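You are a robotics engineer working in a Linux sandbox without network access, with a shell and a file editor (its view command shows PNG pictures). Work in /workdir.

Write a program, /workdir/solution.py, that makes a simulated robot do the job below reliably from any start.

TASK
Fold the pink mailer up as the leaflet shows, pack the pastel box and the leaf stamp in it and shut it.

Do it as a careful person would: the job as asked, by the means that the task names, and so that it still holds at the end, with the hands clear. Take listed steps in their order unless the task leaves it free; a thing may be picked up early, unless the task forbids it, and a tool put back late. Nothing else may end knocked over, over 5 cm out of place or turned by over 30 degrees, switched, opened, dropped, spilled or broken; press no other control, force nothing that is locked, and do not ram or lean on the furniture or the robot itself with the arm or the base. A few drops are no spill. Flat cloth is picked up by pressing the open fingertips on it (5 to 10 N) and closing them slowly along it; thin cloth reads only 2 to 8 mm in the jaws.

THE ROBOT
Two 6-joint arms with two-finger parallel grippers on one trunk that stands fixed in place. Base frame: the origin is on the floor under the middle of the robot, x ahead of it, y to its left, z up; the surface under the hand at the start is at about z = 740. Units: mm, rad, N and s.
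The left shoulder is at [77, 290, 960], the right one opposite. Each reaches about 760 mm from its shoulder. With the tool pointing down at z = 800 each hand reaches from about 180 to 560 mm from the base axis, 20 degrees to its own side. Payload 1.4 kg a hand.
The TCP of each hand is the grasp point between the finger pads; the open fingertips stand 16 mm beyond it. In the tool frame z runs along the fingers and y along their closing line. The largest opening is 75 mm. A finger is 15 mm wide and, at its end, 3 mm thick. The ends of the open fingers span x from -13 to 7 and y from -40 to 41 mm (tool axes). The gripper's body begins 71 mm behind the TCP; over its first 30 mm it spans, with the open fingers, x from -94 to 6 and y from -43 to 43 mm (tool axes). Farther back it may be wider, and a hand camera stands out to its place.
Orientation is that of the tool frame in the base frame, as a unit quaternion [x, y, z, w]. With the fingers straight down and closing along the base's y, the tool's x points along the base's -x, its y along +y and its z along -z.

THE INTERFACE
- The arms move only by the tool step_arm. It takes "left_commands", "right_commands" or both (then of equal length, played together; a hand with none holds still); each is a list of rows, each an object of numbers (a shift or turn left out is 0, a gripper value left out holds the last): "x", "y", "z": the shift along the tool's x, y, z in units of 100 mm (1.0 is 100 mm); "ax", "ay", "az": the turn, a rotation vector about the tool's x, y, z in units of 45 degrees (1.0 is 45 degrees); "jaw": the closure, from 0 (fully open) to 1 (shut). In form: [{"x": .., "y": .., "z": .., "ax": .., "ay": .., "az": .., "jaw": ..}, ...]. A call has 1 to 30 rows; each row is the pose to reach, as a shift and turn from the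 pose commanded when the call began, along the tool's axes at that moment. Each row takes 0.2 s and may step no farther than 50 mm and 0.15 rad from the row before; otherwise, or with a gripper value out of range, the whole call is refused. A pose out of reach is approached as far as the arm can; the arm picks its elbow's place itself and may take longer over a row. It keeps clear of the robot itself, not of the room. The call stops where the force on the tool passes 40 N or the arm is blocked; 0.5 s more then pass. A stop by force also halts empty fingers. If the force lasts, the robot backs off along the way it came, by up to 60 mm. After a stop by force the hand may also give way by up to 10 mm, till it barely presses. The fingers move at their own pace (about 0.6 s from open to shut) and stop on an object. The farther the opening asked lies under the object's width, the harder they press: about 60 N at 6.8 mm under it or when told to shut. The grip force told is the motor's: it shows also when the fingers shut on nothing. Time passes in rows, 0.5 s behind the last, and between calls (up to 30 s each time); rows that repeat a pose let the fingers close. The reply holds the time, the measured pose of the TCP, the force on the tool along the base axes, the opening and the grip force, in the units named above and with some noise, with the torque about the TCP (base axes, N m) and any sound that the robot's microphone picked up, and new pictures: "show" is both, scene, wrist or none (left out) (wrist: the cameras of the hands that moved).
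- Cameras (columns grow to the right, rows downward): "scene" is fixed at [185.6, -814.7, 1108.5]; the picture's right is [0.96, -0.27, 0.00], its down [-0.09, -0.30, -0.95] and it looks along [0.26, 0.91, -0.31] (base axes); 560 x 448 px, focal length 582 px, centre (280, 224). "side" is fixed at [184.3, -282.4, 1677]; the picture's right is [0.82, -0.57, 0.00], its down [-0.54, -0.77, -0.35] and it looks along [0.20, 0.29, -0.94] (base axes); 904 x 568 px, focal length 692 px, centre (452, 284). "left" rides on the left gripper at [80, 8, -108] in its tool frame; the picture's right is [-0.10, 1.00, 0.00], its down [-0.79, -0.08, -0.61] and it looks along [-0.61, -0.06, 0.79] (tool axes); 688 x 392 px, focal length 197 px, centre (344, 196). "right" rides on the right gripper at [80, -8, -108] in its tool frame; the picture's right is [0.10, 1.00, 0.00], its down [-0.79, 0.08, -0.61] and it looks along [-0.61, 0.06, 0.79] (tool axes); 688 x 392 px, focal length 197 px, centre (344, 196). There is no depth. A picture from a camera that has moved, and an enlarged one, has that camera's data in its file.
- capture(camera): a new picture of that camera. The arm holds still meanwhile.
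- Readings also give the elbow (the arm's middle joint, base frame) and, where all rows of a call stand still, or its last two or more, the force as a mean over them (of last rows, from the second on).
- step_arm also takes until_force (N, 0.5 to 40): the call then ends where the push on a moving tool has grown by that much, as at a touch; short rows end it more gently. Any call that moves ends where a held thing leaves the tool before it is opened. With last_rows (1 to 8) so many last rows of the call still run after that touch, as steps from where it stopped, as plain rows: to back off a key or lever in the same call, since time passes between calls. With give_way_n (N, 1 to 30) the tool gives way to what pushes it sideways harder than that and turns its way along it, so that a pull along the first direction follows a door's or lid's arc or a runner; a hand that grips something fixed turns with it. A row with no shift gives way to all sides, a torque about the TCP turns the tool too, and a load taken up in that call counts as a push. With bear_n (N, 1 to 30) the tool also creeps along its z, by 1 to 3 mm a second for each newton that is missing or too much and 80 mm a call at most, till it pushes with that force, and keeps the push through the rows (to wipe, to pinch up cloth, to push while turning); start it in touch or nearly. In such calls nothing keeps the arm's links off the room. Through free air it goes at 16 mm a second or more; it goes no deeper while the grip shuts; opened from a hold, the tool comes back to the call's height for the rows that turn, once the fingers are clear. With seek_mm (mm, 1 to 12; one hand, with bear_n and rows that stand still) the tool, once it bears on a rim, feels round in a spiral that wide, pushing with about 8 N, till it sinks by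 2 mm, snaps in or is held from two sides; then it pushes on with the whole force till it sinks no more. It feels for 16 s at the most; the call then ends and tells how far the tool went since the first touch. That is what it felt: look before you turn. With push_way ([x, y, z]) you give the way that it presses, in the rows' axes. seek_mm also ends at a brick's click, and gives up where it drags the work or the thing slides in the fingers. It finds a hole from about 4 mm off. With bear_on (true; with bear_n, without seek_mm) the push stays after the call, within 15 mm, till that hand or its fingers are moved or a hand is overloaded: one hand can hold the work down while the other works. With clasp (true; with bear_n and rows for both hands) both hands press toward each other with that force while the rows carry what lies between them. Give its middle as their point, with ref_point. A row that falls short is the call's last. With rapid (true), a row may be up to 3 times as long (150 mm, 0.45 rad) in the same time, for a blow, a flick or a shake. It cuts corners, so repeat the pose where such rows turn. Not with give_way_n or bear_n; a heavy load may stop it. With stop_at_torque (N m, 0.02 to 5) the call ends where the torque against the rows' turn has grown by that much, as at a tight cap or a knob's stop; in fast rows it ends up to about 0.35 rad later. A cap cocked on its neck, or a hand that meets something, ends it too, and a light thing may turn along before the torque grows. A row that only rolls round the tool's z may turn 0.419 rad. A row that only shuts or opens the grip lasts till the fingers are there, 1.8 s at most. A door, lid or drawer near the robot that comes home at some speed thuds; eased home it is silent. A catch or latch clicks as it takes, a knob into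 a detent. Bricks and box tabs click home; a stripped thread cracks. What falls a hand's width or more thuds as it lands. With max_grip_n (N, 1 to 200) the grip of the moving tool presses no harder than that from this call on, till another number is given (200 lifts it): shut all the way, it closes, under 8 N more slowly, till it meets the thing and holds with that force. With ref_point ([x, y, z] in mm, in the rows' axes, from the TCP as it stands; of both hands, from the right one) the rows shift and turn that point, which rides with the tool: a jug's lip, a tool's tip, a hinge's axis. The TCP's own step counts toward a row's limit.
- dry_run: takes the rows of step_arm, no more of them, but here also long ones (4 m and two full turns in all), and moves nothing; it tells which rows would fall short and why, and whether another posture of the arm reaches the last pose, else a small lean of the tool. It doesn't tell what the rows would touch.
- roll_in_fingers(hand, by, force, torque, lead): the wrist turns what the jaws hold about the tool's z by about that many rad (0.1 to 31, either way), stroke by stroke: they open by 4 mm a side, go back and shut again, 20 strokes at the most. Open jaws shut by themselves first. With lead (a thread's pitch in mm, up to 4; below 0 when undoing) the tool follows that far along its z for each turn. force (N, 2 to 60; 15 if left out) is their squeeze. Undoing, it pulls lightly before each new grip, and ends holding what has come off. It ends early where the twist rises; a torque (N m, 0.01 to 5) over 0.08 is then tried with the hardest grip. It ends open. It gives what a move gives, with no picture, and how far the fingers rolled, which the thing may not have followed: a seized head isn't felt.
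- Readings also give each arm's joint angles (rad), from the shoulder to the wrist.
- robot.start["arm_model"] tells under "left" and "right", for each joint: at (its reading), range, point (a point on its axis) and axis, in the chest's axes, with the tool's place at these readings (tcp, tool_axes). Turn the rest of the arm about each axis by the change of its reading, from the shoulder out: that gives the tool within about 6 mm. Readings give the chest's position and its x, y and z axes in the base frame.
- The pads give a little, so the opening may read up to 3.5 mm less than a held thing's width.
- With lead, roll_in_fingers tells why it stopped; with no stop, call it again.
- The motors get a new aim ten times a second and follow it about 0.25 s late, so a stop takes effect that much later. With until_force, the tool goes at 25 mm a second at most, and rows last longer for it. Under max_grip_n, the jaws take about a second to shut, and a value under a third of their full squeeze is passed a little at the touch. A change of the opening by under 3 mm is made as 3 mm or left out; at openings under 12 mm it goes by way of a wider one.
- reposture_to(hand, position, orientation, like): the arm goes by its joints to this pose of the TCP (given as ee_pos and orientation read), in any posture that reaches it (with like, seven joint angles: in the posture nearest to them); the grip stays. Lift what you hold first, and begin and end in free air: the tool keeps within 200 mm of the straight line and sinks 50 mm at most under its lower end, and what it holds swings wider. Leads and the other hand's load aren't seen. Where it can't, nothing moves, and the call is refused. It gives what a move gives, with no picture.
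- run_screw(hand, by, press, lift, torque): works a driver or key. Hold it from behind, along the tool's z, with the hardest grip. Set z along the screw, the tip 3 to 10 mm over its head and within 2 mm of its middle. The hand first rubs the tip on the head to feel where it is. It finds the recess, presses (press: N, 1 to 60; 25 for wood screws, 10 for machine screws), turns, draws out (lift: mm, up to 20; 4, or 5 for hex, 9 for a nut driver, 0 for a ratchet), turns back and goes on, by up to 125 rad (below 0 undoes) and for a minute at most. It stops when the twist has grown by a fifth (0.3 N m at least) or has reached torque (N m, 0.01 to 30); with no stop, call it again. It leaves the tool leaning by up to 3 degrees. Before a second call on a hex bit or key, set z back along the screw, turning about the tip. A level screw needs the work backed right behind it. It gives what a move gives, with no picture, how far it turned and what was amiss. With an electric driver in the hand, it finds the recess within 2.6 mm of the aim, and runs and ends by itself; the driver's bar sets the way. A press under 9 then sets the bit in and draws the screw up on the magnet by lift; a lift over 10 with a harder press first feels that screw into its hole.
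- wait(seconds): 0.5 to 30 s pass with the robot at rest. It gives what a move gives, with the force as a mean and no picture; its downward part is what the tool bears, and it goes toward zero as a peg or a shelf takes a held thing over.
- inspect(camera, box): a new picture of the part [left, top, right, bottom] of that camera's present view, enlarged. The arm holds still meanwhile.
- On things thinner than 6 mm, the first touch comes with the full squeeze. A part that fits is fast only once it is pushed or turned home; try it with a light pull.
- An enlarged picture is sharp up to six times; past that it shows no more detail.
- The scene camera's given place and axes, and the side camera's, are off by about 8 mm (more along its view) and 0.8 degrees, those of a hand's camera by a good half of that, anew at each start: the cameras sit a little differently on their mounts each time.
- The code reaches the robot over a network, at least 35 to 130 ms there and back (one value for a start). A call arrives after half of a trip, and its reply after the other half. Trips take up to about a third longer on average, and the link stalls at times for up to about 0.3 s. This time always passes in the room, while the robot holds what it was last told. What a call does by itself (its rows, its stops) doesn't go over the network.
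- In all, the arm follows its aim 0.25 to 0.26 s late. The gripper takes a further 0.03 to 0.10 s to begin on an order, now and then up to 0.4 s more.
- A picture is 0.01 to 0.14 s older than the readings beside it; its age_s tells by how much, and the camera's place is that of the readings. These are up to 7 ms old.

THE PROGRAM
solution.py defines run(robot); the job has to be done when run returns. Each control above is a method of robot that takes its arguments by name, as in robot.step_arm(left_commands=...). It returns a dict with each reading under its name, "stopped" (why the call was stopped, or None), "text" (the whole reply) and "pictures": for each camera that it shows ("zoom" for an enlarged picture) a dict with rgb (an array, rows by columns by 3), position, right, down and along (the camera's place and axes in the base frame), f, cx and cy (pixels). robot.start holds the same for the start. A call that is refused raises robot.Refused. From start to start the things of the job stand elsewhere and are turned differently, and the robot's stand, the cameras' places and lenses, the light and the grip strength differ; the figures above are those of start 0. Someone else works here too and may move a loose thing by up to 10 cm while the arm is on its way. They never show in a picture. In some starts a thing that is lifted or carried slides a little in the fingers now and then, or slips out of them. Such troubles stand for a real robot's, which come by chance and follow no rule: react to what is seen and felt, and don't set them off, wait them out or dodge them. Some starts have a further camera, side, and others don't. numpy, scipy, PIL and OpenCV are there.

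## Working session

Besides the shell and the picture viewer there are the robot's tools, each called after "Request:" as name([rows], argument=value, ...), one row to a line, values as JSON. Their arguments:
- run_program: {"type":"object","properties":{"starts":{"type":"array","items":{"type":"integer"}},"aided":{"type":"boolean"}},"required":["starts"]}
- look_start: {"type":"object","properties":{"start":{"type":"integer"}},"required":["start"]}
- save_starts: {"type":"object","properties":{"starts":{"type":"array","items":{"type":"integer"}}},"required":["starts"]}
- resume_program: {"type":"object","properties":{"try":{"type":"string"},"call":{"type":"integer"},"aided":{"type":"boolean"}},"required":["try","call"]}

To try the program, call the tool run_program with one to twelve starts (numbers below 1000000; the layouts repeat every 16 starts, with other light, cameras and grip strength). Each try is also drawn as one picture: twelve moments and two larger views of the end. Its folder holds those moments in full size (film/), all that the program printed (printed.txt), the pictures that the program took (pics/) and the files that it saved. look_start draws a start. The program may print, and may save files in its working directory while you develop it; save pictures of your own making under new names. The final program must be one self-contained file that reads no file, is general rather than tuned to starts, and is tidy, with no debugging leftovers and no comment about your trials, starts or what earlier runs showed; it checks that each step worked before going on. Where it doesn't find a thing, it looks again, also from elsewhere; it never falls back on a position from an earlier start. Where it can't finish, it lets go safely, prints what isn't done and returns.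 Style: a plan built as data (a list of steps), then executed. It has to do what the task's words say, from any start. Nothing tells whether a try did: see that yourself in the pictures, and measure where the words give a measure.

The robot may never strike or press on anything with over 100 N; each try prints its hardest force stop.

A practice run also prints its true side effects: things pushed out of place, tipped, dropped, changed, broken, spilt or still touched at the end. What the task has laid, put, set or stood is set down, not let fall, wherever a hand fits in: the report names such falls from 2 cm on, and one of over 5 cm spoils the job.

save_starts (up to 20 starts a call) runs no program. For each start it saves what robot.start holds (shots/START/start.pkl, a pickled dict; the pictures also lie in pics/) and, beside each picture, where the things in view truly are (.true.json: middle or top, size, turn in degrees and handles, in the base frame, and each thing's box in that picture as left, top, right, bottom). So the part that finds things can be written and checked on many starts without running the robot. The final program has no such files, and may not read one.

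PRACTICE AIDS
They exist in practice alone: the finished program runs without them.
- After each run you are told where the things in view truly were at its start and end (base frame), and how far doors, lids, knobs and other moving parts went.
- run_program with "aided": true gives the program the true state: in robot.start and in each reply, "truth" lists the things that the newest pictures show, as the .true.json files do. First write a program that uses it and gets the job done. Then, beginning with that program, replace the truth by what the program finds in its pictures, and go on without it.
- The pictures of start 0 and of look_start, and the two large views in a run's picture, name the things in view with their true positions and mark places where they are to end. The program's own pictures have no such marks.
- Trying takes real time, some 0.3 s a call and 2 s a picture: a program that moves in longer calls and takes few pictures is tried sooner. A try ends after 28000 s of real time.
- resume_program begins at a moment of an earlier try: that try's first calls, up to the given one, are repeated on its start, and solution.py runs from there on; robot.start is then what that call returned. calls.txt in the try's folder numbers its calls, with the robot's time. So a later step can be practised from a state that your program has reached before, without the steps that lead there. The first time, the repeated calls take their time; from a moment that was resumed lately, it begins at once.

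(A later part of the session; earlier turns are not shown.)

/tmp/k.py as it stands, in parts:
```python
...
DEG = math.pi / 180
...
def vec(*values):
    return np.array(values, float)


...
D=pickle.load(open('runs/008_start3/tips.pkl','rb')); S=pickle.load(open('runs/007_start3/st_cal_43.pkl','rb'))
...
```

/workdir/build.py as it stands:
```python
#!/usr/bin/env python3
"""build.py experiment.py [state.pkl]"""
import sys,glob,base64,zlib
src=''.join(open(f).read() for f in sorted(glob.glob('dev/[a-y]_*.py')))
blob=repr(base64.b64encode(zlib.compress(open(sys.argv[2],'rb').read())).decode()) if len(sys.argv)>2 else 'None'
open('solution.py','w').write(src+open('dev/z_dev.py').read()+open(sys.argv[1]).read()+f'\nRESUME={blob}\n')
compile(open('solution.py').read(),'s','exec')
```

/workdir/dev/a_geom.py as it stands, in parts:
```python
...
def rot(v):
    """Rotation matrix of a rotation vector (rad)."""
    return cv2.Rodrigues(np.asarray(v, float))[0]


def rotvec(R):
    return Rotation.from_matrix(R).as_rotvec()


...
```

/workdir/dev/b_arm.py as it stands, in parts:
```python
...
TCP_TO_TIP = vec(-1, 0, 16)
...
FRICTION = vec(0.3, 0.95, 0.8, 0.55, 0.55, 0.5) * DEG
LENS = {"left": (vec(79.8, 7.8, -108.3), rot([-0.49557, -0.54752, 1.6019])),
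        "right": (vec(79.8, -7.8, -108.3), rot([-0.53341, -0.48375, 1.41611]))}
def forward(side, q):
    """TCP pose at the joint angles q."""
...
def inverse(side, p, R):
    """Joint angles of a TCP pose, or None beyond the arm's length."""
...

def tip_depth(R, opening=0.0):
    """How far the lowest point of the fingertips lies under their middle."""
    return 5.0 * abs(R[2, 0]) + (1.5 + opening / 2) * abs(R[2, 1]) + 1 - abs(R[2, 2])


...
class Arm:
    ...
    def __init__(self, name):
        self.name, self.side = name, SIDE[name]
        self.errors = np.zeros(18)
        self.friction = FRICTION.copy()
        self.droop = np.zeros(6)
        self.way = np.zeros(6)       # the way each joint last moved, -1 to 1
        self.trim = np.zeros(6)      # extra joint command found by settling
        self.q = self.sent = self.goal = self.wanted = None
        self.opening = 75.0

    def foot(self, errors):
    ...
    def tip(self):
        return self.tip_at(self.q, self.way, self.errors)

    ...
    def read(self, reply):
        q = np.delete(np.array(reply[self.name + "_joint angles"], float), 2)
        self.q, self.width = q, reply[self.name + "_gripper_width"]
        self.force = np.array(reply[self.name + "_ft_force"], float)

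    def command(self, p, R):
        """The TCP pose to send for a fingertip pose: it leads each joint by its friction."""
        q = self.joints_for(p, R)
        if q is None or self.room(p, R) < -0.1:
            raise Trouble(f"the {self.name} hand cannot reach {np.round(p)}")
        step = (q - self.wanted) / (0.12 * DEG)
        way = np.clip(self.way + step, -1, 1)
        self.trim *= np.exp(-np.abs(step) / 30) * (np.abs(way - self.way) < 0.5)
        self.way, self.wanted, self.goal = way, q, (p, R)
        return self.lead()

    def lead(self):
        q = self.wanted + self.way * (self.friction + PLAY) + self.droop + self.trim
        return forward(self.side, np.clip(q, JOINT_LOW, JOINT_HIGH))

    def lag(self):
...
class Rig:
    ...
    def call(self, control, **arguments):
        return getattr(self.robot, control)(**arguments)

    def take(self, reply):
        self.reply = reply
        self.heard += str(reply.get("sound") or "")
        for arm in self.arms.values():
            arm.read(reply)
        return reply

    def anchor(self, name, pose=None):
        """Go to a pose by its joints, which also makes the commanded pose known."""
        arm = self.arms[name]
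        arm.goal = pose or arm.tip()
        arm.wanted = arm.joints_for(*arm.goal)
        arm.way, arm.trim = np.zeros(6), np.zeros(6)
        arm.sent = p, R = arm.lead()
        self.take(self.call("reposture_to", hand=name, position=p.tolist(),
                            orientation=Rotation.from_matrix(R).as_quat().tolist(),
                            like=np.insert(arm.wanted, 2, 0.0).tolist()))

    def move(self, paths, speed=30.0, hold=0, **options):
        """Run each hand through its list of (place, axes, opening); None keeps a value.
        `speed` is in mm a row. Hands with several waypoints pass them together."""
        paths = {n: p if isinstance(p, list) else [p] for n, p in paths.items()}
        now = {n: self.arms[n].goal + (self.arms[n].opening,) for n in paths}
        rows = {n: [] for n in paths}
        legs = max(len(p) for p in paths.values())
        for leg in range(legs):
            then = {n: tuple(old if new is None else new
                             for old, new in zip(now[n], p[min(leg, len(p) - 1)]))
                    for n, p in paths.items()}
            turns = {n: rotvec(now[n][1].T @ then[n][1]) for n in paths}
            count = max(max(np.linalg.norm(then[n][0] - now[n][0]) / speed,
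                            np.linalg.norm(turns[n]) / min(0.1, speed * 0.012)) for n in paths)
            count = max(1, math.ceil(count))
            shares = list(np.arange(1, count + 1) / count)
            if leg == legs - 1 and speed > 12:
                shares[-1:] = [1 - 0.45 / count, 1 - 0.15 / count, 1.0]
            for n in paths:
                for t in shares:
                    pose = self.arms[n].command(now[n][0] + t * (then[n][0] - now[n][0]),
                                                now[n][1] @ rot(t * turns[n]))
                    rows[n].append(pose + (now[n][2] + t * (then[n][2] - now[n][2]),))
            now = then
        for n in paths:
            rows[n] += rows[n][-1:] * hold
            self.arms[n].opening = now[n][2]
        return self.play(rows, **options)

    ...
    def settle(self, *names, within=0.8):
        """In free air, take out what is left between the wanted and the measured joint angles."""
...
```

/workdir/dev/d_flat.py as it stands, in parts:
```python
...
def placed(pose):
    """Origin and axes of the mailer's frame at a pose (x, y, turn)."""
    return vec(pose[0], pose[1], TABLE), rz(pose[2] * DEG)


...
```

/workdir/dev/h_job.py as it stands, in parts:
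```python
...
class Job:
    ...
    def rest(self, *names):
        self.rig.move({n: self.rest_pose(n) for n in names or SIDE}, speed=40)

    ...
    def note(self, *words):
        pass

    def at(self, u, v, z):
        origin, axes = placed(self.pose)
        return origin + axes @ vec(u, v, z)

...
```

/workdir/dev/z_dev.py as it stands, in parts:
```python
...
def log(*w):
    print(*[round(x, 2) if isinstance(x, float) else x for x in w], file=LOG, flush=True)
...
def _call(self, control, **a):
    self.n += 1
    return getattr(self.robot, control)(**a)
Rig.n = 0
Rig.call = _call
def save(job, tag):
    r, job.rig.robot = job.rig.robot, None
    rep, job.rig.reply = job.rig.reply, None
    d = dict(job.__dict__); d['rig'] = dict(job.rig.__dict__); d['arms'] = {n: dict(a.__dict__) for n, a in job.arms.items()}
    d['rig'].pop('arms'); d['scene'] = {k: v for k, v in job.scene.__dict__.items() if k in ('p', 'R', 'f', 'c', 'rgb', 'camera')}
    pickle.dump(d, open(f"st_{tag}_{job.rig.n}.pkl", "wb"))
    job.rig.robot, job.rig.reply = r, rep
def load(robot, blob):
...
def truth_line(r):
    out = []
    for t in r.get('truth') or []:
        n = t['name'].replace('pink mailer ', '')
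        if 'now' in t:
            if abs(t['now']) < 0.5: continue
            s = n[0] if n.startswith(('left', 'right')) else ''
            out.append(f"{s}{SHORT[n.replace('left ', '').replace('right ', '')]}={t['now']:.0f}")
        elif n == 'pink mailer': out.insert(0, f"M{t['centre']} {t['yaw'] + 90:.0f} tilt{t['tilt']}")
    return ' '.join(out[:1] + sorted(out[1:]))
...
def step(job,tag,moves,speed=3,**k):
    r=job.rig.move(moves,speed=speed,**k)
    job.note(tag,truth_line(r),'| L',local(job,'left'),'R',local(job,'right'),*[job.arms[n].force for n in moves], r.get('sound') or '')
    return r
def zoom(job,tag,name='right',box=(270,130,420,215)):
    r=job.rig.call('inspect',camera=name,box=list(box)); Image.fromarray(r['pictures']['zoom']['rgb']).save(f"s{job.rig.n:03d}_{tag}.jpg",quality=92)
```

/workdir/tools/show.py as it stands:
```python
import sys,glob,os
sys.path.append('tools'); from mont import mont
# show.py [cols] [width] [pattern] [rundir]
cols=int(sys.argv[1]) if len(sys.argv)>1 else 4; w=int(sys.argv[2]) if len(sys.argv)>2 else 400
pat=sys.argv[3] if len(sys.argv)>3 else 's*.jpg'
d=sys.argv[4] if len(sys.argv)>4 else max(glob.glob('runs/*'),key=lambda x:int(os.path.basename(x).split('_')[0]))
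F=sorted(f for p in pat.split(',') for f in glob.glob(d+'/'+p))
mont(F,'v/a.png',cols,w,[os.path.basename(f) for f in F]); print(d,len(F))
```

```bash
cd /workdir && cut -c1-200 runs/012_start3/log.txt | sed 's/M\[[^]]*\]//' && python3 tools/show.py 4 400
```

```text
[56] hold  -4 tilt0 | L [-0.3 47.8  3.5] R [ -61.5 -272.8  264.1] [-2.4  4.6 12.8] 
[61] down  -4 tilt0 | L [-0.5 47.1  3.4] R [ -24. -200.    7.] [-3.1  1.   4.5] 
[62] push  -4 tilt0 | L [-0.6 46.9  3.5] R [ -26.4 -190.6    5.1] [ 0.  -5.2 -0.9] 
[64] a4  -4 tilt0 ri=1 ro=2 rt=1 | L [-0.4 47.4  3.3] R [ -26.5 -190.2   13.2] [ 0.7 -2.2 -2. ] 
[65] a8  -4 tilt0 ri=3 ro=4 rt=3 | L [-0.7 47.1  3.4] R [ -26.6 -189.6   22.4] [-1.2 -2.5 -2.2] 
[66] a15  -4 tilt0 | L [-0.7 47.1  3.4] R [ -24.1 -178.9   42. ] [-2.6  0.1 -0.4] 
[67] a22  -4 tilt0 | L [-0.7 47.1  3.4] R [ -22.9 -172.4   59.5] [-2.   0.4 -1.2] 
[68] a30  -4 tilt0 | L [-0.5 46.6  3.6] R [ -24.9 -168.2   73.6] [-2.3  1.7  0. ] 
[70] off  -4 tilt0 | L [-0.5 46.6  3.6] R [ -24.9 -200.4   93.8] [-0.8  0.6 -2. ] 
[71] wait  -4 tilt0
[73] under  -4 tilt0 | L [-0.3 46.   3.8] R [ -15.9 -195.5    7.8] [ 2.3 -2.4 -2.3] 
[74] b30  -4 tilt0 | L [-0.3 46.   3.8] R [ -16.9 -185.7   54.7] [ 3.5 -2.4 -4.3] 
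[75] back  -4 tilt0 | L [ 0.3 46.7  3.8] R [ -13.2 -205.7   10.8] [-0.5  1.6  2.3] 
[76] b45  -4 tilt0 | L [ 0.  46.7  3.1] R [ -16.5 -166.5   75.7] [ 1.2 -1.9 -1.5] 
[77] back  -4 tilt0 | L [ 0.  46.7  3.1] R [ -13.5 -202.5   11.6] [-3.9  3.3  3.2] 
[78] b60  -4 tilt0 | L [ 0.  46.7  3.1] R [ -15.  -142.1   88. ] [ 2.7 -2.1 -1.8] 
[79] back  -4 tilt0 | L [ 0.  46.7  3.1] R [ -14.7 -191.    36.5] [-2.9  2.4  1.9] 
[80] b75  -4 tilt0 | L [ 0.2 46.2  3.3] R [ -15.2 -117.1   92.6] [ 3.5 -1.  -0.7] 
[81] back  -4 tilt0 | L [ 0.2 46.1  3.4] R [ -15.3 -174.6   57.5] [-2.4  2.6  1.3] 
[82] wait  -4 tilt0
[83] b  -4 tilt0 | L [ 0.2 46.1  3.4] R [ -15.3 -174.6   57.5]
[84] b75  -4 tilt0 | L [ 0.6 45.8  3.5] R [ -15.1 -117.5   93.1] [ 4.1 -2.1 -1.6] 
[85] back  -4 tilt0 | L [ 0.4 45.6  3.6] R [ -14.6 -183.3   43.7] [-1.7  2.6  2.1] 
[86] b90  -4 tilt0 | L [ 0.4 45.6  3.6] R [-14.4 -92.2  91.9] [ 3.3 -1.1 -1.1] 
[87] back  -4 tilt0 | L [ 0.4 45.6  3.6] R [ -14.9 -164.8   61.5] [-1.4  2.3  0.8] 
[88] b105  -4 tilt0 | L [ 0.4 45.6  3.6] R [-15.5 -71.8  78.7] [ 1.  -0.6 -1.2] 
[89] back  -4 tilt0 | L [ 0.8 45.3  3.7] R [ -15.1 -141.6   69.9] [-2.8  3.4  0.7] 
[90] b120  -4 tilt0 | L [ 0.8 45.3  3.7] R [-15.5 -58.   61.3] [-0.6 -0.9  3.1] 
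[91] back  -4 tilt0 | L [ 0.6 45.   3.8] R [ -14.2 -118.6   72.4] [-0.4  1.7 -1.7] 
[92] wait  -4 tilt0
[93] c  -4 tilt0 | L [ 0.6 45.   3.8] R [ -14.2 -118.6   72.4]
runs/012_start3 4
```

View /workdir/v/a.png

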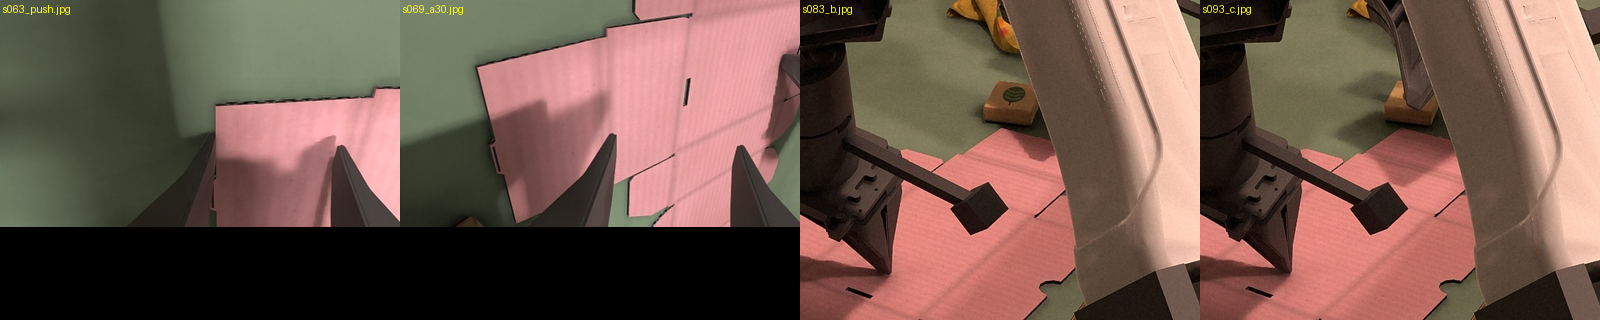

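```bash
cd /workdir && cat >> dev/z_dev.py <<'EOF'
def fpose(p,R,op,sgn):
    """pose of the hand whose finger on side sgn (tool y) has its pad's end at p"""
    return p-R@vec(0,sgn*op/2,0),R,op
def flocal(job,name,sgn):
    o,a=placed(job.pose); p,R=job.arms[name].tip(); return a.T@(p+R@vec(0,sgn*job.arms[name].width/2,0)-o)
EOF
sed -i "s/out.insert(0, f\"M{t\['centre'\]} {t\['yaw'\] + 90:.0f} tilt{t\['tilt'\]}\")/out.insert(0, 'M%d,%d,%d %d t%d' % (*t['centre'], t['yaw'] + 90, t['tilt']))/; s/={t\['now'\]:.0f}/={t['now']:.0f}/" dev/z_dev.py
cat > ex/7.py <<'EOF'
def experiment(job):
    g=job.rig; at=job.at; T=job.turned
    g.move({'left':[(at(35,0,80),T(-70,-10,-30),0),(at(35,0,9),None,None)]}); g.settle('left')
    step(job,'hold',{'left':(at(35,0,-22),None,None)},speed=8)
    save(job,'hold')
    R=T(90,10,10); d=1.2; op=40
    P=lambda p,R=R: fpose(p,R,op,1)
    def arc(a,r): return at(-51.6-r*math.cos(a*DEG),-25,1+r*math.sin(a*DEG))
    g.move({'right':[P(at(-118,-25,60)),P(at(-118,-25,d+4))]}); g.settle('right')
    step(job,'down',{'right':P(at(-118,-25,d-2))}); job.note(flocal(job,'right',1))
    step(job,'push',{'right':P(at(-90,-25,d-0.5))},speed=5); job.note(flocal(job,'right',1))
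    zoom(job,'push',box=(290,100,490,230))
    for a in (4,8,12,16,20,25,30,35,40,50,60):
        step(job,f'a{a}',{'right':P(arc(a,61)+job.at(22*math.cos(a*DEG),0,-22*math.sin(a*DEG))-job.at(0,0,0)+vec(0,0,3))},speed=1.5); job.note(flocal(job,'right',1))
    zoom(job,'a60',box=(290,100,490,230))
    step(job,'off',{'right':P(arc(55,80))},speed=4)
    r=g.call('wait',seconds=5); job.note('wait',truth_line(r))
    save(job,'up')
EOF
./build.py ex/7.py runs/009_start3/st_cal_53.pkl
```

```text
(no output)
```

Request:
resume_program(try="009_start3", call=53, aided=true)

```text
start 3: the program ran to its end; ended at 129 s after 27 calls; force stops 0; side effects: swap box is still touched; picture: runs/013_start3/film.png
truly, at the start (base frame, mm): pink mailer middle [375.0, -65.0, 741.0], turned -95.0 degrees; pastel box middle [371.0, 290.0, 749.0], turned -29.0 degrees; pink mailer inside top [379.0, -66.0, 743.0], turned -95.0 degrees; leaf stamp middle [412.0, -328.0, 749.0], turned -77.0 degrees; pink mailer right wall top middle [363.0, -218.0, 741.0], turned to -0.0 degrees (shut 90.0, open 0.0); pink mailer right outer wall middle [365.0, -184.0, 741.0], turned to -0.0 degrees (shut 90.0, open 0.0); pink mailer right inner wall middle [360.0, -251.0, 741.0], turned to -0.0 degrees (shut 90.0, open 0.0); pink mailer right front ear middle [286.0, -166.0, 741.0], turned to -0.0 degrees (shut 90.0, open 0.0); pink mailer left front ear middle [303.0, 48.0, 741.0], turned to -0.0 degrees (shut 90.0, open 0.0); pink mailer left inner wall middle [389.0, 120.0, 741.0], turned to -0.0 degrees (shut 90.0, open 0.0); pink mailer left wall top middle [387.0, 87.0, 741.0], turned to -0.0 degrees (shut 90.0, open 0.0); pink mailer left outer wall middle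 [384.0, 53.0, 741.0], turned to -0.0 degrees (shut 90.0, open 0.0); pink mailer right back ear middle [447.0, -179.0, 741.0], turned to 0.0 degrees (shut 90.0, open 0.0); pink mailer front wall middle [293.0, -59.0, 741.0], turned to 0.0 degrees (shut 90.0, open 0.0); pink mailer left back ear middle [463.0, 35.0, 741.0], turned to 0.0 degrees (shut 90.0, open 0.0); pink mailer back wall middle [457.0, -72.0, 741.0], turned to -0.0 degrees (shut 90.0, open 0.0)
truly, at the end (base frame, mm): pink mailer middle [376.0, -68.0, 741.0], turned -94.0 degrees; pastel box middle [371.0, 290.0, 749.0], turned -29.0 degrees; pink mailer inside top [380.0, -68.0, 743.0], turned -94.0 degrees; leaf stamp middle [412.0, -328.0, 749.0], turned -77.0 degrees; pink mailer back wall middle [458.0, -74.0, 741.0], turned to 0.0 degrees (shut 90.0, open 0.0); pink mailer front wall middle [295.0, -62.0, 742.0], turned to 0.3 degrees (shut 90.0, open 0.0); pink mailer left back ear middle [465.0, 34.0, 742.0], turned to 0.0 degrees (shut 90.0, open 0.0); pink mailer left outer wall middle [385.0, 51.0, 742.0], turned to 0.0 degrees (shut 90.0, open 0.0); pink mailer right front ear middle [288.0, -169.0, 742.0], turned to 0.0 degrees (shut 90.0, open 0.0); pink mailer right back ear middle [449.0, -181.0, 742.0], turned to 0.0 degrees (shut 90.0, open 0.0); pink mailer lid middle [538.0, -80.0, 742.0], turned to -0.0 degrees (shut 90.0, open 0.0); pink mailer right outer wall middle [368.0, -187.0, 741.0], turned to 0.0 degrees (shut 90.0, open 0.0); pink mailer left wall top middle [387.0, 85.0, 742.0], turned to -0.0 degrees (shut 90.0, open 0.0); pink mailer left front ear middle [304.0, 45.0, 742.0], turned to 0.0 degrees (shut 90.0, open 0.0); pink mailer left lid wing middle [546.0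, 19.0, 742.0], turned to 0.0 degrees (shut 90.0, open 0.0); pink mailer right wall top middle [365.0, -220.0, 742.0], turned to -0.0 degrees (shut 90.0, open 0.0)
truly, parts that move: pink mailer right wall top turns from 90 (shut) to 0 (open) degrees: -0 at the start, -0 to -0 on the way, -0 at the end; pink mailer right outer wall turns from 90 (shut) to 0 (open) degrees: -0 at the start, -0 to -0 on the way, 0 at the end; pink mailer right inner wall turns from 90 (shut) to 0 (open) degrees: -0 at the start, -0 to -0 on the way, -0 at the end; pink mailer right front ear turns from 90 (shut) to 0 (open) degrees: -0 at the start, -0 to -0 on the way, 0 at the end; pink mailer left front ear turns from 90 (shut) to 0 (open) degrees: -0 at the start, -0 to -0 on the way, 0 at the end; pink mailer left inner wall turns from 90 (shut) to 0 (open) degrees: -0 at the start, -0 to -0 on the way, -0 at the end; pink mailer left wall top turns from 90 (shut) to 0 (open) degrees: -0 at the start, -0 to -0 on the way, -0 at the end; pink mailer left outer wall turns from 90 (shut) to 0 (open) degrees: -0 at the start, -0 to -0 on the way, 0 at the end
```

```bash
cd /workdir && cut -c1-200 runs/013_start3/log.txt && python3 tools/show.py 4 400
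```

```text
[59] hold M375,-66,741 -4 t0 | L [33.  -0.5  5.5] R [ -61.1 -272.8  264.7] [-3.2  6.1 10.9] 
[64] down M375,-66,741 -4 t0 | L [32.6 -0.7  5.4] R [-97.6 -24.5   5.1] [ 0.8 -1.9  5.5] 
[64] [-117.3  -24.1    1.6]
[65] push M375,-66,741 -4 t0 | L [32.8 -0.8  5.4] R [-90.8 -27.2   2.5] [-7.4 -0.4  1.5] 
[65] [-110.9  -27.1    0.6]
[67] a4 M376,-67,741 -4 t0 | L [33.7 -2.   5.6] R [-89.2 -29.6   5.1] [-2.2  0.5 -2.1] 
[67] [-109.3  -29.4    3.1]
[68] a8 M376,-67,741 -4 t0 | L [33.7 -2.   5.6] R [-78.7 -28.2  11. ] [ 0.6 -0.7 -2.4] 
[68] [-98.5 -28.    8.2]
[69] a12 M376,-67,741 -4 t0 | L [33.7 -2.   5.6] R [-76.  -25.7  14.5] [ 0.1  0.9 -2.4] 
[69] [-95.8 -25.5  11.5]
[70] a16 M376,-67,741 -4 t0 | L [33.7 -2.   5.6] R [-72.4 -23.4  18.2] [-0.3 -0.1 -4.2] 
[70] [-92.1 -23.1  15.1]
[71] a20 M376,-68,741 -4 t0 | L [33.5 -2.3  5.8] R [-71.  -22.7  21. ] [-0.8 -0.2 -2.6] 
[71] [-90.7 -22.5  17.8]
[72] a25 M376,-68,741 -4 t0 | L [33.5 -2.3  5.8] R [-69.4 -23.1  23.3] [-0.3 -0.1 -1.4] 
[72] [-89.2 -22.9  20.1]
[73] a30 M376,-68,741 -4 t0 | L [33.5 -2.3  5.8] R [-67.3 -22.1  27.1] [ 0.4  2.9 -3. ] 
[73] [-87.  -21.9  23.9]
[74] a35 M376,-68,741 -4 t0 | L [34.2 -1.5  5.8] R [-65.4 -23.   30.2] [-0.8  1.1 -2.1] 
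[74] [-85.1 -22.7  26.9]
[75] a40 M376,-68,741 -4 t0 | L [34.7 -1.9  6.3] R [-64. -23.  32.] [-1.4  0.2 -1.4] 
[75] [-83.7 -22.8  28.7]
[76] a50 M376,-68,741 -4 t0 | L [34.2 -1.9  5.5] R [-58.6 -23.3  37. ] [-0.3  0.4 -2.6] 
[76] [-78.3 -23.   33.7]
[77] a60 M376,-68,741 -4 t0 | L [34.2 -1.9  5.5] R [-52.2 -24.7  41.4] [-0.5  0.5 -3.7] 
[77] [-71.9 -24.4  38. ]
[79] off M376,-68,741 -4 t0 | L [34.1 -1.9  5.5] R [-78.1 -25.5  69.8] [ 2.1  2.6 -1. ] 
[80] wait M376,-68,741 -4 t0
runs/013_start3 2
```

View /workdir/v/a.png

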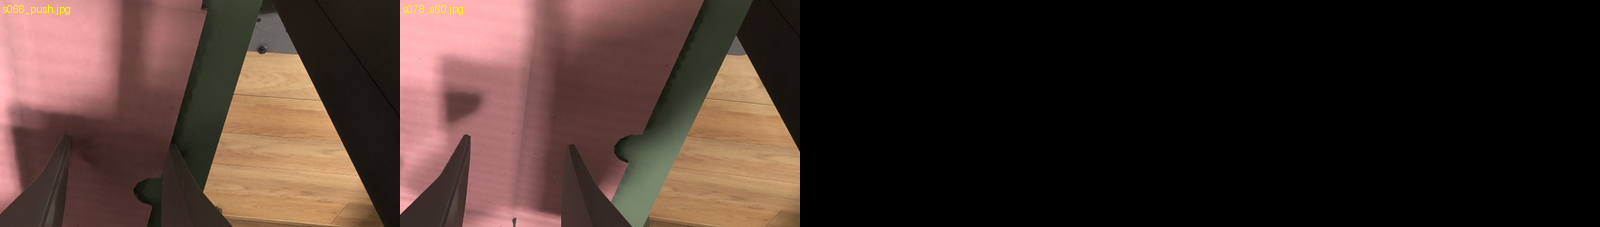

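```bash
cd /workdir && cat > ex/8.py <<'EOF'
def experiment(job):
    g=job.rig; at=job.at; T=job.turned; D=[]
    def rec(n):
        r=g.call('wait',seconds=1.0); g.take(r); a=job.arms[n]
        D.append((a.side,inverse(a.side,*a.sent),a.q.copy(),np.array(r[n+'_mean force']),np.array(r[n+'_torque'])))
    for n,R,p in(('right',T(20,10,10),at(0,-20,0)),('right',T(90,-10,25),at(60,-20,0))):
        g.move({n:[(p+vec(0,0,80),R,0),(p+vec(0,0,9),None,None)]}); rec(n)
        for d in ((0,0,-15),(0,0,-35),(25,0,-35),(-25,0,-35),(0,25,-35),(0,-25,-35),(0,0,-50),(0,0,-35)):
            g.move({n:(p+vec(*d),None,None)},speed=10); rec(n); job.note(d,job.arms[n].tip()[0]-p,D[-1][3])
        g.move({n:(p+vec(0,0,80),R,0)})
    pickle.dump(D,open('K.pkl','wb'))
    g.rest if 0 else job.rest('right')
    r=g.call('dry_run',right_commands=[dict(x=0,y=0,z=0.1)]); log({k:v for k,v in r.items() if k!='truth'})
EOF
./build.py ex/8.py runs/009_start3/st_cal_53.pkl
```

```text
(no output)
```

Request:
resume_program(try="009_start3", call=53)

```text
start 3: the program ran to its end; ended at 152 s after 40 calls; force stops 0; side effects: none; picture: runs/014_start3/film.png
truly, at the start (base frame, mm): pink mailer middle [375.0, -65.0, 741.0], turned -95.0 degrees; pastel box middle [371.0, 290.0, 749.0], turned -29.0 degrees; pink mailer inside top [379.0, -66.0, 743.0], turned -95.0 degrees; leaf stamp middle [412.0, -328.0, 749.0], turned -77.0 degrees; pink mailer right wall top middle [363.0, -218.0, 741.0], turned to -0.0 degrees (shut 90.0, open 0.0); pink mailer right outer wall middle [365.0, -184.0, 741.0], turned to -0.0 degrees (shut 90.0, open 0.0); pink mailer right inner wall middle [360.0, -251.0, 741.0], turned to -0.0 degrees (shut 90.0, open 0.0);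 pink mailer right front ear middle [286.0, -166.0, 741.0], turned to -0.0 degrees (shut 90.0, open 0.0); pink mailer left front ear middle [303.0, 48.0, 741.0], turned to -0.0 degrees (shut 90.0, open 0.0); pink mailer left inner wall middle [389.0, 120.0, 741.0], turned to -0.0 degrees (shut 90.0, open 0.0); pink mailer left wall top middle [387.0, 87.0, 741.0], turned to -0.0 degrees (shut 90.0, open 0.0); pink mailer left outer wall middle [384.0, 53.0, 741.0], turned to -0.0 degrees (shut 90.0, open 0.0); pink mailer right back ear middle [447.0, -179.0, 741.0], turned to 0.0 degrees (shut 90.0, open 0.0); pink mailer front wall middle [293.0, -59.0, 741.0], turned to 0.0 degrees (shut 90.0, open 0.0); pink mailer left back ear middle [463.0, 35.0, 741.0], turned to 0.0 degrees (shut 90.0, open 0.0); pink mailer back wall middle [457.0, -72.0, 741.0], turned to -0.0 degrees (shut 90.0, open 0.0)
truly, at the end (base frame, mm): pink mailer middle [375.0, -64.0, 742.0], turned -95.0 degrees; pastel box middle [371.0, 290.0, 749.0], turned -29.0 degrees; pink mailer inside top [379.0, -65.0, 743.0], turned -95.0 degrees; leaf stamp middle [412.0, -328.0, 749.0], turned -77.0 degrees; pink mailer right inner wall middle [361.0, -250.0, 742.0], turned to -0.0 degrees (shut 90.0, open 0.0); pink mailer right wall top middle [363.0, -217.0, 742.0], turned to -0.0 degrees (shut 90.0, open 0.0); pink mailer right front ear middle [287.0, -165.0, 742.0], turned to 0.0 degrees (shut 90.0, open 0.0); pink mailer right outer wall middle [366.0, -183.0, 742.0], turned to 0.0 degrees (shut 90.0, open 0.0); pink mailer right back ear middle [447.0, -178.0, 742.0], turned to 0.1 degrees (shut 90.0, open 0.0); pink mailer left inner wall middle [390.0, 121.0, 742.0], turned to -0.0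 degrees (shut 90.0, open 0.0); pink mailer left wall top middle [387.0, 88.0, 742.0], turned to -0.0 degrees (shut 90.0, open 0.0); pink mailer front wall middle [294.0, -58.0, 742.0], turned to 0.0 degrees (shut 90.0, open 0.0); yellow t-shirt middle [472.0, -573.0, 762.0], its own corners (two of the hem, then the upper outer ends) [[421.0, -580.0, 745.0], [440.0, -571.0, 742.0], [510.0, -630.0, 741.0], [388.0, -495.0, 741.0]], the middle of its top edge [520.0, -529.0, 742.0], 22% lying open; pink mailer left front ear middle [303.0, 49.0, 742.0], turned to 0.0 degrees (shut 90.0, open 0.0); pink mailer right lid wing middle [529.0, -176.0, 742.0], turned to 0.0 degrees (shut 90.0, open 0.0); pink mailer left outer wall middle [385.0, 54.0, 742.0], turned to 0.0 degrees (shut 90.0, open 0.0)
truly, parts that move: pink mailer right wall top turns from 90 (shut) to 0 (open) degrees: -0 at the start, -0 to -0 on the way, -0 at the end; pink mailer right outer wall turns from 90 (shut) to 0 (open) degrees: -0 at the start, -0 to -0 on the way, 0 at the end; pink mailer right inner wall turns from 90 (shut) to 0 (open) degrees: -0 at the start, -0 to -0 on the way, -0 at the end; pink mailer right front ear turns from 90 (shut) to 0 (open) degrees: -0 at the start, -0 to -0 on the way, 0 at the end; pink mailer left front ear turns from 90 (shut) to 0 (open) degrees: -0 at the start, -0 to -0 on the way, 0 at the end; pink mailer left inner wall turns from 90 (shut) to 0 (open) degrees: -0 at the start, -0 to -0 on the way, -0 at the end; pink mailer left wall top turns from 90 (shut) to 0 (open) degrees: -0 at the start, -0 to -0 on the way, -0 at the end; pink mailer left outer wall turns from 90 (shut) to 0 (open) degrees: -0 at the start, -0 to -0 on the way, 0 at the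 end
```

```bash
cd /workdir && cut -c1-600 runs/014_start3/log.txt && cat > tools/lib.py <<'EOF'
import glob
exec(''.join(open(f).read() for f in sorted(glob.glob('/workdir/dev/[a-y]_*.py'))))
np.set_printoptions(precision=2, suppress=True, linewidth=200)
EOF
cat > /tmp/k.py <<'EOF'
import sys,pickle; sys.path.append('/workdir/tools')
from lib import *
D=pickle.load(open('/workdir/runs/014_start3/K.pkl','rb'))
def jac(s,q):
    p,R=forward(s,q); J=np.zeros((6,6))
    for j in range(6):
        p2,R2=forward(s,q+1e-5*np.eye(6)[j]); J[:3,j]=(p2-p)/1e-2; J[3:,j]=rotvec(R2@R.T)/1e-5
    return J
X=np.array([c-q for s,c,q,F,M in D]); Y=np.array([-jac(s,q).T@np.r_[F,M] for s,c,q,F,M in D])
for j in range(6):
    A=np.c_[X[:,j],np.ones(len(X))]; k,b=np.linalg.lstsq(A,Y[:,j],rcond=None)[0]; print(j,round(k,1),round(b,2),np.std(A@[k,b]-Y[:,j]).round(3),np.ptp(X[:,j]/DEG).round(1))
EOF
python3 /tmp/k.py
```

```text
[57] (0, 0, -15) [-0.7 -0.3  3.4] [-2.9 -3.1 15.2]
[59] (0, 0, -35) [-0.3  0.4  2.5] [-7.1 -6.5 28.2]
[61] (25, 0, -35) [ 0.1 -0.9  0.8] [-8.  -4.5 24.4]
[63] (-25, 0, -35) [-1.9  1.2  2.6] [ 0.3 -5.2 22.9]
[65] (0, 25, -35) [-0.8  1.7  1.8] [-4.7 -9.7 26.4]
[67] (0, -25, -35) [ 0.7 -1.2  2. ] [-2.4  0.8 19.9]
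[69] (0, 0, -50) [-3.1 -1.3 -2.7] [ -8.2 -10.2  34.3]
[71] (0, 0, -35) [-0.8  0.2  1.4] [-0.8 -4.3 21. ]
[76] (0, 0, -15) [1.2 1.  5.7] [-1.6 -1.7 10.7]
[78] (0, 0, -35) [0.9 1.6 4.3] [-4.8 -4.5 19.2]
[80] (25, 0, -35) [2.6 0.5 4. ] [-7.7 -3.3 16.2]
[82] (-25, 0, -35) [-0.1  1.8  4.1] [ 2.9 -4.2 15.7]
[84] (0, 25, -35) [0.8 2.9 3.4] [-4.6 -9.2 19. ]
[86] (0, -25, -35) [ 1.3 -1.1  3.9] [ 1.3  2.4 12.6]
[88] (0, 0, -50) [1.9 0.7 3.5] [-6.5 -8.5 23.8]
[90] (0, 0, -35) [1.9 0.8 3.8] [ 1.2 -3.9 14.6]
{'stopped': None, 'text': 'every row is in reach', 'every row is in reach': '', 'pictures': {}}
0 61.6 0.14 0.209 3.2
1 67.6 0.58 0.941 6.8
2 88.9 -0.24 0.374 2.4
3 16.7 0.57 0.517 11.1
4 10.7 -0.03 0.221 7.1
5 10.2 -0.0 0.095 4.6
```

```bash
cd /workdir && cat >> /tmp/k.py <<'EOF'
for x,y,d in zip(X,Y,D): print(x/DEG, y, d[4])
EOF
python3 /tmp/k.py
```

```text
0 61.6 0.14 0.209 3.2
1 67.6 0.58 0.941 6.8
2 88.9 -0.24 0.374 2.4
3 16.7 0.57 0.517 11.1
4 10.7 -0.03 0.221 7.1
5 10.2 -0.0 0.095 4.6
[ 0.19  0.89  0.06 -0.21 -0.47  0.3 ] [ 0.04  0.45  0.13 -0.09 -0.07  0.06] [-0.07 -0.02  0.04]
[ 0.22  3.74  0.71 -3.83 -0.43  0.22] [ 0.35  4.46  1.22 -0.89 -0.    0.04] [-0.14  0.05  0.  ]
[ 0.19  6.77  1.08 -7.17 -0.39  0.24] [ 0.5   8.07  1.64 -1.95  0.15  0.03] [-0.1   0.02 -0.04]
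[ -0.19   5.71   0.43 -10.65   3.28  -1.04] [-0.29  6.73  0.69 -2.55  0.75 -0.11] [-0.05  0.11 -0.02]
[ 1.2   4.65  2.43 -4.65 -1.17  1.36] [ 1.61  7.45  3.5  -0.12 -0.46  0.21] [-0.08  0.16  0.07]
[  1.58   6.02   1.09 -10.26  -2.26   1.95] [ 1.93  7.52  1.21 -2.37 -0.65  0.37] [-0.01  0.07  0.06]
[-0.69  4.13  2.25 -5.36  4.84 -1.74] [-0.74  6.53  3.09 -0.18  1.   -0.31] [-0.06  0.19 -0.04]
[  1.07   7.72   1.15 -11.29   2.39   0.89] [ 1.24  9.56  1.39 -2.81  0.18  0.24] [0.04 0.1  0.13]
[ 0.97  4.23  1.4  -7.38  2.31  0.78] [ 1.04  6.68  2.69 -0.74  0.04  0.14] [-0.04  0.25  0.12]
[-0.21  0.96  0.37 -0.47 -0.77 -0.33] [-0.06  0.61  0.21 -0.13  0.05 -0.05] [-0.06  0.03 -0.01]
[-0.15  3.35  1.03 -3.35 -0.53 -0.46] [ 0.3   3.85  1.33 -0.7   0.19 -0.18] [-0.13  0.07  0.01]
[ 0.52  5.62  1.23 -5.95  1.08 -0.84] [ 0.63  6.53  1.61 -1.68  0.38 -0.31] [-0.13  0.    0.06]
[-0.13  4.63  0.45 -9.12  2.49 -2.62] [-0.33  4.91  0.12 -2.55  0.72 -0.53] [-0.04  0.05  0.02]
[ 1.57  3.93  2.22 -2.69  0.23 -0.27] [ 2.18  6.51  3.72  0.34 -0.17  0.03] [-0.01  0.09  0.  ]
[ 2.16  5.17  1.06 -8.33 -1.57 -0.63] [ 2.46  6.11  0.85 -2.33 -0.43 -0.34] [-0.05  0.06  0.03]
[-1.    3.2   1.99 -2.81  4.73 -1.83] [-0.59  5.36  3.17  0.23  0.98 -0.18] [-0.06  0.18 -0.05]
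[ 1.81  6.42  1.65 -9.37  3.32 -1.91] [ 1.81  7.91  1.48 -2.46  0.39 -0.42] [0.07 0.   0.06]
[ 1.45  2.97  2.   -5.87  2.63 -1.78] [ 1.76  5.77  2.73 -0.37  0.12 -0.16] [ 0.03  0.15 -0.03]
```

```bash
cd /workdir && sed -i '$d' /tmp/k.py && cat >> /tmp/k.py <<'EOF'
def pred(K,lam=0):
    out=[]
    for s,c,q,F,M in D:
        J=jac(s,q); t=K*(c-q); W=np.r_[1,1,1,lam,lam,lam]
        out.append(-np.linalg.lstsq((J*W[:,None]).T,t,rcond=1e-9)[0][:3]-F)
    return np.array(out)
for K in ([80,80,80,10,10,10],[80,80,80,40,10,10]):
    print(K,pred(np.array(K)).std(0),pred(np.array(K),1).std(0))
r=least_squares(lambda K:pred(K).ravel(),[80,80,80,10,10,10.]); print(r.x,pred(r.x).std(0),pred(r.x).mean(0))
EOF
python3 /tmp/k.py
```

```text
0 61.6 0.14 0.209 3.2
1 67.6 0.58 0.941 6.8
2 88.9 -0.24 0.374 2.4
3 16.7 0.57 0.517 11.1
4 10.7 -0.03 0.221 7.1
5 10.2 -0.0 0.095 4.6
[80, 80, 80, 10, 10, 10] [1.29 0.47 1.82] [3.7  1.56 0.86]
[80, 80, 80, 40, 10, 10] [2.21 1.84 3.82] [5.62 2.43 5.09]
[71.27 74.23 87.93 12.42  9.24 64.92] [1.01 0.45 1.82] [-0.24  0.01 -0.03]
```

```bash
cd /workdir && python3 - <<'EOF'
s=open('dev/b_arm.py').read()
s=s.replace('''LENS = {''','''STIFFNESS = vec(80, 80, 80, 11, 10, 10)     # N m per rad
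LENS = {''')
s=s.replace('''def tip_depth(''','''def strain(side, q, force):
    """How far the joints must be commanded beyond q for the fingertips to push with `force`."""
    def tip(q):
        p, R = forward(side, q)
        return p + R @ TCP_TO_TIP
    if not force.any():
        return np.zeros(6)
    return np.array([(tip(q + 1e-3 * e) - tip(q)) @ force for e in np.eye(6)]) / STIFFNESS


def tip_depth(''')
s=s.replace('''        self.opening = 75.0
''','''        self.opening, self.push = 75.0, np.zeros(3)
''')
s=s.replace('''    def command(self, p, R):''','''    def command(self, p, R, push):''')
s=s.replace('''self.way, self.wanted, self.goal = way, q, (p, R)''','''self.way, self.wanted, self.goal, self.push = way, q, (p, R), push''')
s=s.replace('''self.droop + self.trim
        return''','''self.droop + self.trim
        q = q + strain(self.side, self.wanted, self.push)
        return''')
s=s.replace('''        arm.way, arm.trim = np.zeros(6), np.zeros(6)
''','''        arm.way, arm.trim, arm.push = np.zeros(6), np.zeros(6), np.zeros(3)
''')
s=s.replace('''list of (place, axes, opening); None keeps a value.''','''list of (place, axes, opening, push); None or a
        value left out keeps the last one.''')
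s=s.replace('''(self.arms[n].opening,) for n in paths}''','''(self.arms[n].opening, self.arms[n].push) for n in paths}''')
s=s.replace('''zip(now[n], p[min(leg, len(p) - 1)]))''','''zip(now[n], p[min(leg, len(p) - 1)] + (None,) * 3))''')
s=s.replace('''                            np.linalg.norm(turns[n]) / min(0.1, speed * 0.012)) for n in paths)''','''                            np.linalg.norm(turns[n]) / min(0.1, speed * 0.012),
                            np.linalg.norm(then[n][3] - now[n][3]) / 3) for n in paths)''')
s=s.replace('''now[n][1] @ rot(t * turns[n]))''','''now[n][1] @ rot(t * turns[n]),
                                                now[n][3] + t * (then[n][3] - now[n][3]))''')
open('dev/b_arm.py','w').write(s)
s=open('dev/z_dev.py').read()
s=s.replace("def fpose(p,R,op,sgn):","def fpose(p,R,op,sgn,F=None):").replace("return p-R@vec(0,sgn*op/2,0),R,op","return p-R@vec(0,sgn*op/2,0),R,op,F")
s+='''def way(job,*v): return placed(job.pose)[1]@vec(*v)
'''
open('dev/z_dev.py','w').write(s)
EOF
cat > ex/9.py <<'EOF'
def experiment(job):
    g=job.rig; at=job.at; T=job.turned; W=lambda *v: way(job,*v)
    g.move({'left':[(at(40,0,80),T(-70,-10,-30),0),(at(40,0,9),None,None)]}); g.settle('left')
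    step(job,'hold',{'left':[(at(40,0,3),),(None,None,None,W(0,0,-25))]},speed=3)
    save(job,'hold')
    R=T(90,12,10); d=1.2; op=40
    P=lambda p,F,R=R: fpose(p,R,op,1,F)
    def arc(a,r): return at(-51.6-r*math.cos(a*DEG),-25,1+r*math.sin(a*DEG))
    g.move({'right':[P(at(-118,-25,60),None),P(at(-118,-25,d+4),None)]}); g.settle('right')
    step(job,'down',{'right':P(at(-118,-25,d-2),None)}); job.note(flocal(job,'right',1))
    step(job,'push',{'right':[P(at(-111,-25,d-1.5),W(2,0,0)),P(None or at(-111,-25,d-1),W(10,0,0))]},speed=3); job.note(flocal(job,'right',1))
    save(job,'push')
    for a in (3,6,9,12,16,20,25,30,35,40,50,60):
        step(job,f'a{a}',{'right':P(arc(a,60),W(10*math.cos(a*DEG),0,-10*math.sin(a*DEG)+min(a/3,2)))},speed=1.5); job.note(flocal(job,'right',1))
        if a>10 and 'F=' not in truth_line(g.reply): return
    zoom(job,'a60',box=(290,100,490,230))
    step(job,'off',{'right':[P(arc(60,60),W(0,0,0)),P(arc(55,80),None)]},speed=4)
    r=g.call('wait',seconds=5); job.note('wait',truth_line(r))
    save(job,'up')
EOF
./build.py ex/9.py runs/009_start3/st_cal_53.pkl
```

```text
(no output)
```

Request:
resume_program(try="009_start3", call=53, aided=true)

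```text
start 3: the program ran to its end; ended at 113 s after 17 calls; force stops 0; side effects: swap box is still touched; picture: runs/015_start3/film.png
truly, at the start (base frame, mm): pink mailer middle [375.0, -65.0, 741.0], turned -95.0 degrees; pastel box middle [371.0, 290.0, 749.0], turned -29.0 degrees; pink mailer inside top [379.0, -66.0, 743.0], turned -95.0 degrees; leaf stamp middle [412.0, -328.0, 749.0], turned -77.0 degrees; pink mailer right wall top middle [363.0, -218.0, 741.0], turned to -0.0 degrees (shut 90.0, open 0.0); pink mailer right outer wall middle [365.0, -184.0, 741.0], turned to -0.0 degrees (shut 90.0, open 0.0); pink mailer right inner wall middle [360.0, -251.0, 741.0], turned to -0.0 degrees (shut 90.0, open 0.0); pink mailer right front ear middle [286.0, -166.0, 741.0], turned to -0.0 degrees (shut 90.0, open 0.0); pink mailer left front ear middle [303.0, 48.0, 741.0], turned to -0.0 degrees (shut 90.0, open 0.0); pink mailer left inner wall middle [389.0, 120.0, 741.0], turned to -0.0 degrees (shut 90.0, open 0.0); pink mailer left wall top middle [387.0, 87.0, 741.0], turned to -0.0 degrees (shut 90.0, open 0.0); pink mailer left outer wall middle [384.0, 53.0, 741.0], turned to -0.0 degrees (shut 90.0, open 0.0); pink mailer right back ear middle [447.0, -179.0, 741.0], turned to 0.0 degrees (shut 90.0, open 0.0); pink mailer front wall middle [293.0, -59.0, 741.0], turned to 0.0 degrees (shut 90.0, open 0.0); pink mailer left back ear middle [463.0, 35.0, 741.0], turned to 0.0 degrees (shut 90.0, open 0.0); pink mailer back wall middle [457.0, -72.0, 741.0], turned to -0.0 degrees (shut 90.0, open 0.0)
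truly, at the end (base frame, mm): pink mailer middle [375.0, -65.0, 741.0], turned -95.0 degrees; pastel box middle [371.0, 290.0, 749.0], turned -29.0 degrees; pink mailer inside top [379.0, -66.0, 743.0], turned -95.0 degrees; leaf stamp middle [412.0, -328.0, 749.0], turned -77.0 degrees; pink mailer back wall middle [457.0, -72.0, 741.0], turned to 0.0 degrees (shut 90.0, open 0.0); pink mailer front wall middle [293.0, -59.0, 742.0], turned to 0.0 degrees (shut 90.0, open 0.0); pink mailer left back ear middle [463.0, 35.0, 741.0], turned to 0.0 degrees (shut 90.0, open 0.0); pink mailer right front ear middle [286.0, -166.0, 742.0], turned to 0.0 degrees (shut 90.0, open 0.0); pink mailer left outer wall middle [384.0, 53.0, 742.0], turned to 0.0 degrees (shut 90.0, open 0.0); pink mailer lid middle [537.0, -78.0, 742.0], turned to -0.0 degrees (shut 90.0, open 0.0); pink mailer right back ear middle [447.0, -179.0, 741.0], turned to 0.0 degrees (shut 90.0, open 0.0); pink mailer right outer wall middle [365.0, -184.0, 742.0], turned to 0.0 degrees (shut 90.0, open 0.0); pink mailer left wall top middle [387.0, 87.0, 742.0], turned to -0.0 degrees (shut 90.0, open 0.0); pink mailer left lid wing middle [544.0, 21.0, 742.0], turned to -0.0 degrees (shut 90.0, open 0.0); pink mailer left front ear middle [303.0, 48.0, 742.0], turned to 0.0 degrees (shut 90.0, open 0.0); pink mailer right wall top middle [363.0, -218.0, 742.0], turned to -0.0 degrees (shut 90.0, open 0.0)
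truly, parts that move: pink mailer right wall top turns from 90 (shut) to 0 (open) degrees: -0 at the start, -0 to -0 on the way, -0 at the end; pink mailer right outer wall turns from 90 (shut) to 0 (open) degrees: -0 at the start, -0 to -0 on the way, 0 at the end; pink mailer right inner wall turns from 90 (shut) to 0 (open) degrees: -0 at the start, -0 to -0 on the way, -0 at the end; pink mailer right front ear turns from 90 (shut) to 0 (open) degrees: -0 at the start, -0 to -0 on the way, 0 at the end; pink mailer left front ear turns from 90 (shut) to 0 (open) degrees: -0 at the start, -0 to -0 on the way, 0 at the end; pink mailer left inner wall turns from 90 (shut) to 0 (open) degrees: -0 at the start, -0 to -0 on the way, -0 at the end; pink mailer left wall top turns from 90 (shut) to 0 (open) degrees: -0 at the start, -0 to -0 on the way, -0 at the end; pink mailer left outer wall turns from 90 (shut) to 0 (open) degrees: -0 at the start, -0 to -0 on the way, 0 at the end
```

```bash
cd /workdir && cut -c1-200 runs/015_start3/log.txt
```

```text
[59] hold M375,-65,741 -5 t0 | L [36.6  2.3 -0.2] R [ -61.2 -273.2  265.1] [ 2.6 -0.3 26.8] 
[65] down M375,-65,741 -5 t0 | L [36.6  2.3 -0.2] R [-104.9  -51.    51.4] [-1.3 -0.1  1.4] 
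[65] [-124.5  -50.    47.6]
[66] push M375,-65,741 -5 t0 | L [36.5  2.3 -0.2] R [-71.7 -33.4  66.7] [-3.9 -5.1  0.3] 
[66] [-91.  -32.1  61.6]
[67] a3 M375,-65,741 -5 t0 | L [36.5  2.3 -0.2] R [-70.4 -32.8  67.1] [-2.4 -1.8  0.9] 
[67] [-89.7 -31.4  62. ]
[68] a6 M375,-65,741 -5 t0 | L [36.5  2.3 -0.2] R [-67.9 -31.8  68.1] [-2.  -1.  -1.2] 
[68] [-87.2 -30.5  62.9]
[69] a9 M375,-65,741 -5 t0 | L [36.5  2.3 -0.2] R [-66.6 -31.6  70.3] [-1.1 -0.5 -1.1] 
[69] [-85.9 -30.3  65.1]
[70] a12 M375,-65,741 -5 t0 | L [36.5  2.3 -0.2] R [-66.9 -34.1  70.7] [-0.9  0.2 -1.3] 
[70] [-86.2 -32.8  65.6]
```

```bash
cd /workdir && tail -12 runs/015_start3/calls.txt | cut -c1-300; python3 - <<'EOF'
s=open('dev/z_dev.py').read()
s=s.replace('''    return getattr(self.robot, control)(**a)
''','''    r = getattr(self.robot, control)(**a)
    odd = [l for l in r.get('text', '').split('\\n') if not l.startswith(('t:', 'left_', 'right_', 'chest', 'truth'))]
    if odd and control in ('step_arm', 'reposture_to', 'wait'): log(f'[{self.n}] TEXT', ' / '.join(odd)[:500])
    return r
''')
open('dev/z_dev.py','w').write(s)
EOF
./build.py ex/9.py runs/009_start3/st_cal_53.pkl; ls runs/015_start3/film
```

```text
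59 100.2 s step_arm
60 103.0 s step_arm
61 103.8 s step_arm
62 104.5 s step_arm
63 105.3 s step_arm
64 106.1 s step_arm
65 107.1 s step_arm
66 108.5 s step_arm
67 109.3 s step_arm
68 110.4 s step_arm
69 111.6 s step_arm
70 112.8 s step_arm
00_85s.png
01_85s.png
02_94s.png
03_94s.png
04_100s.png
05_100s.png
06_106s.png
07_106s.png
08_113s.png
09_113s.png
10_113s.png
11_113s.png
```

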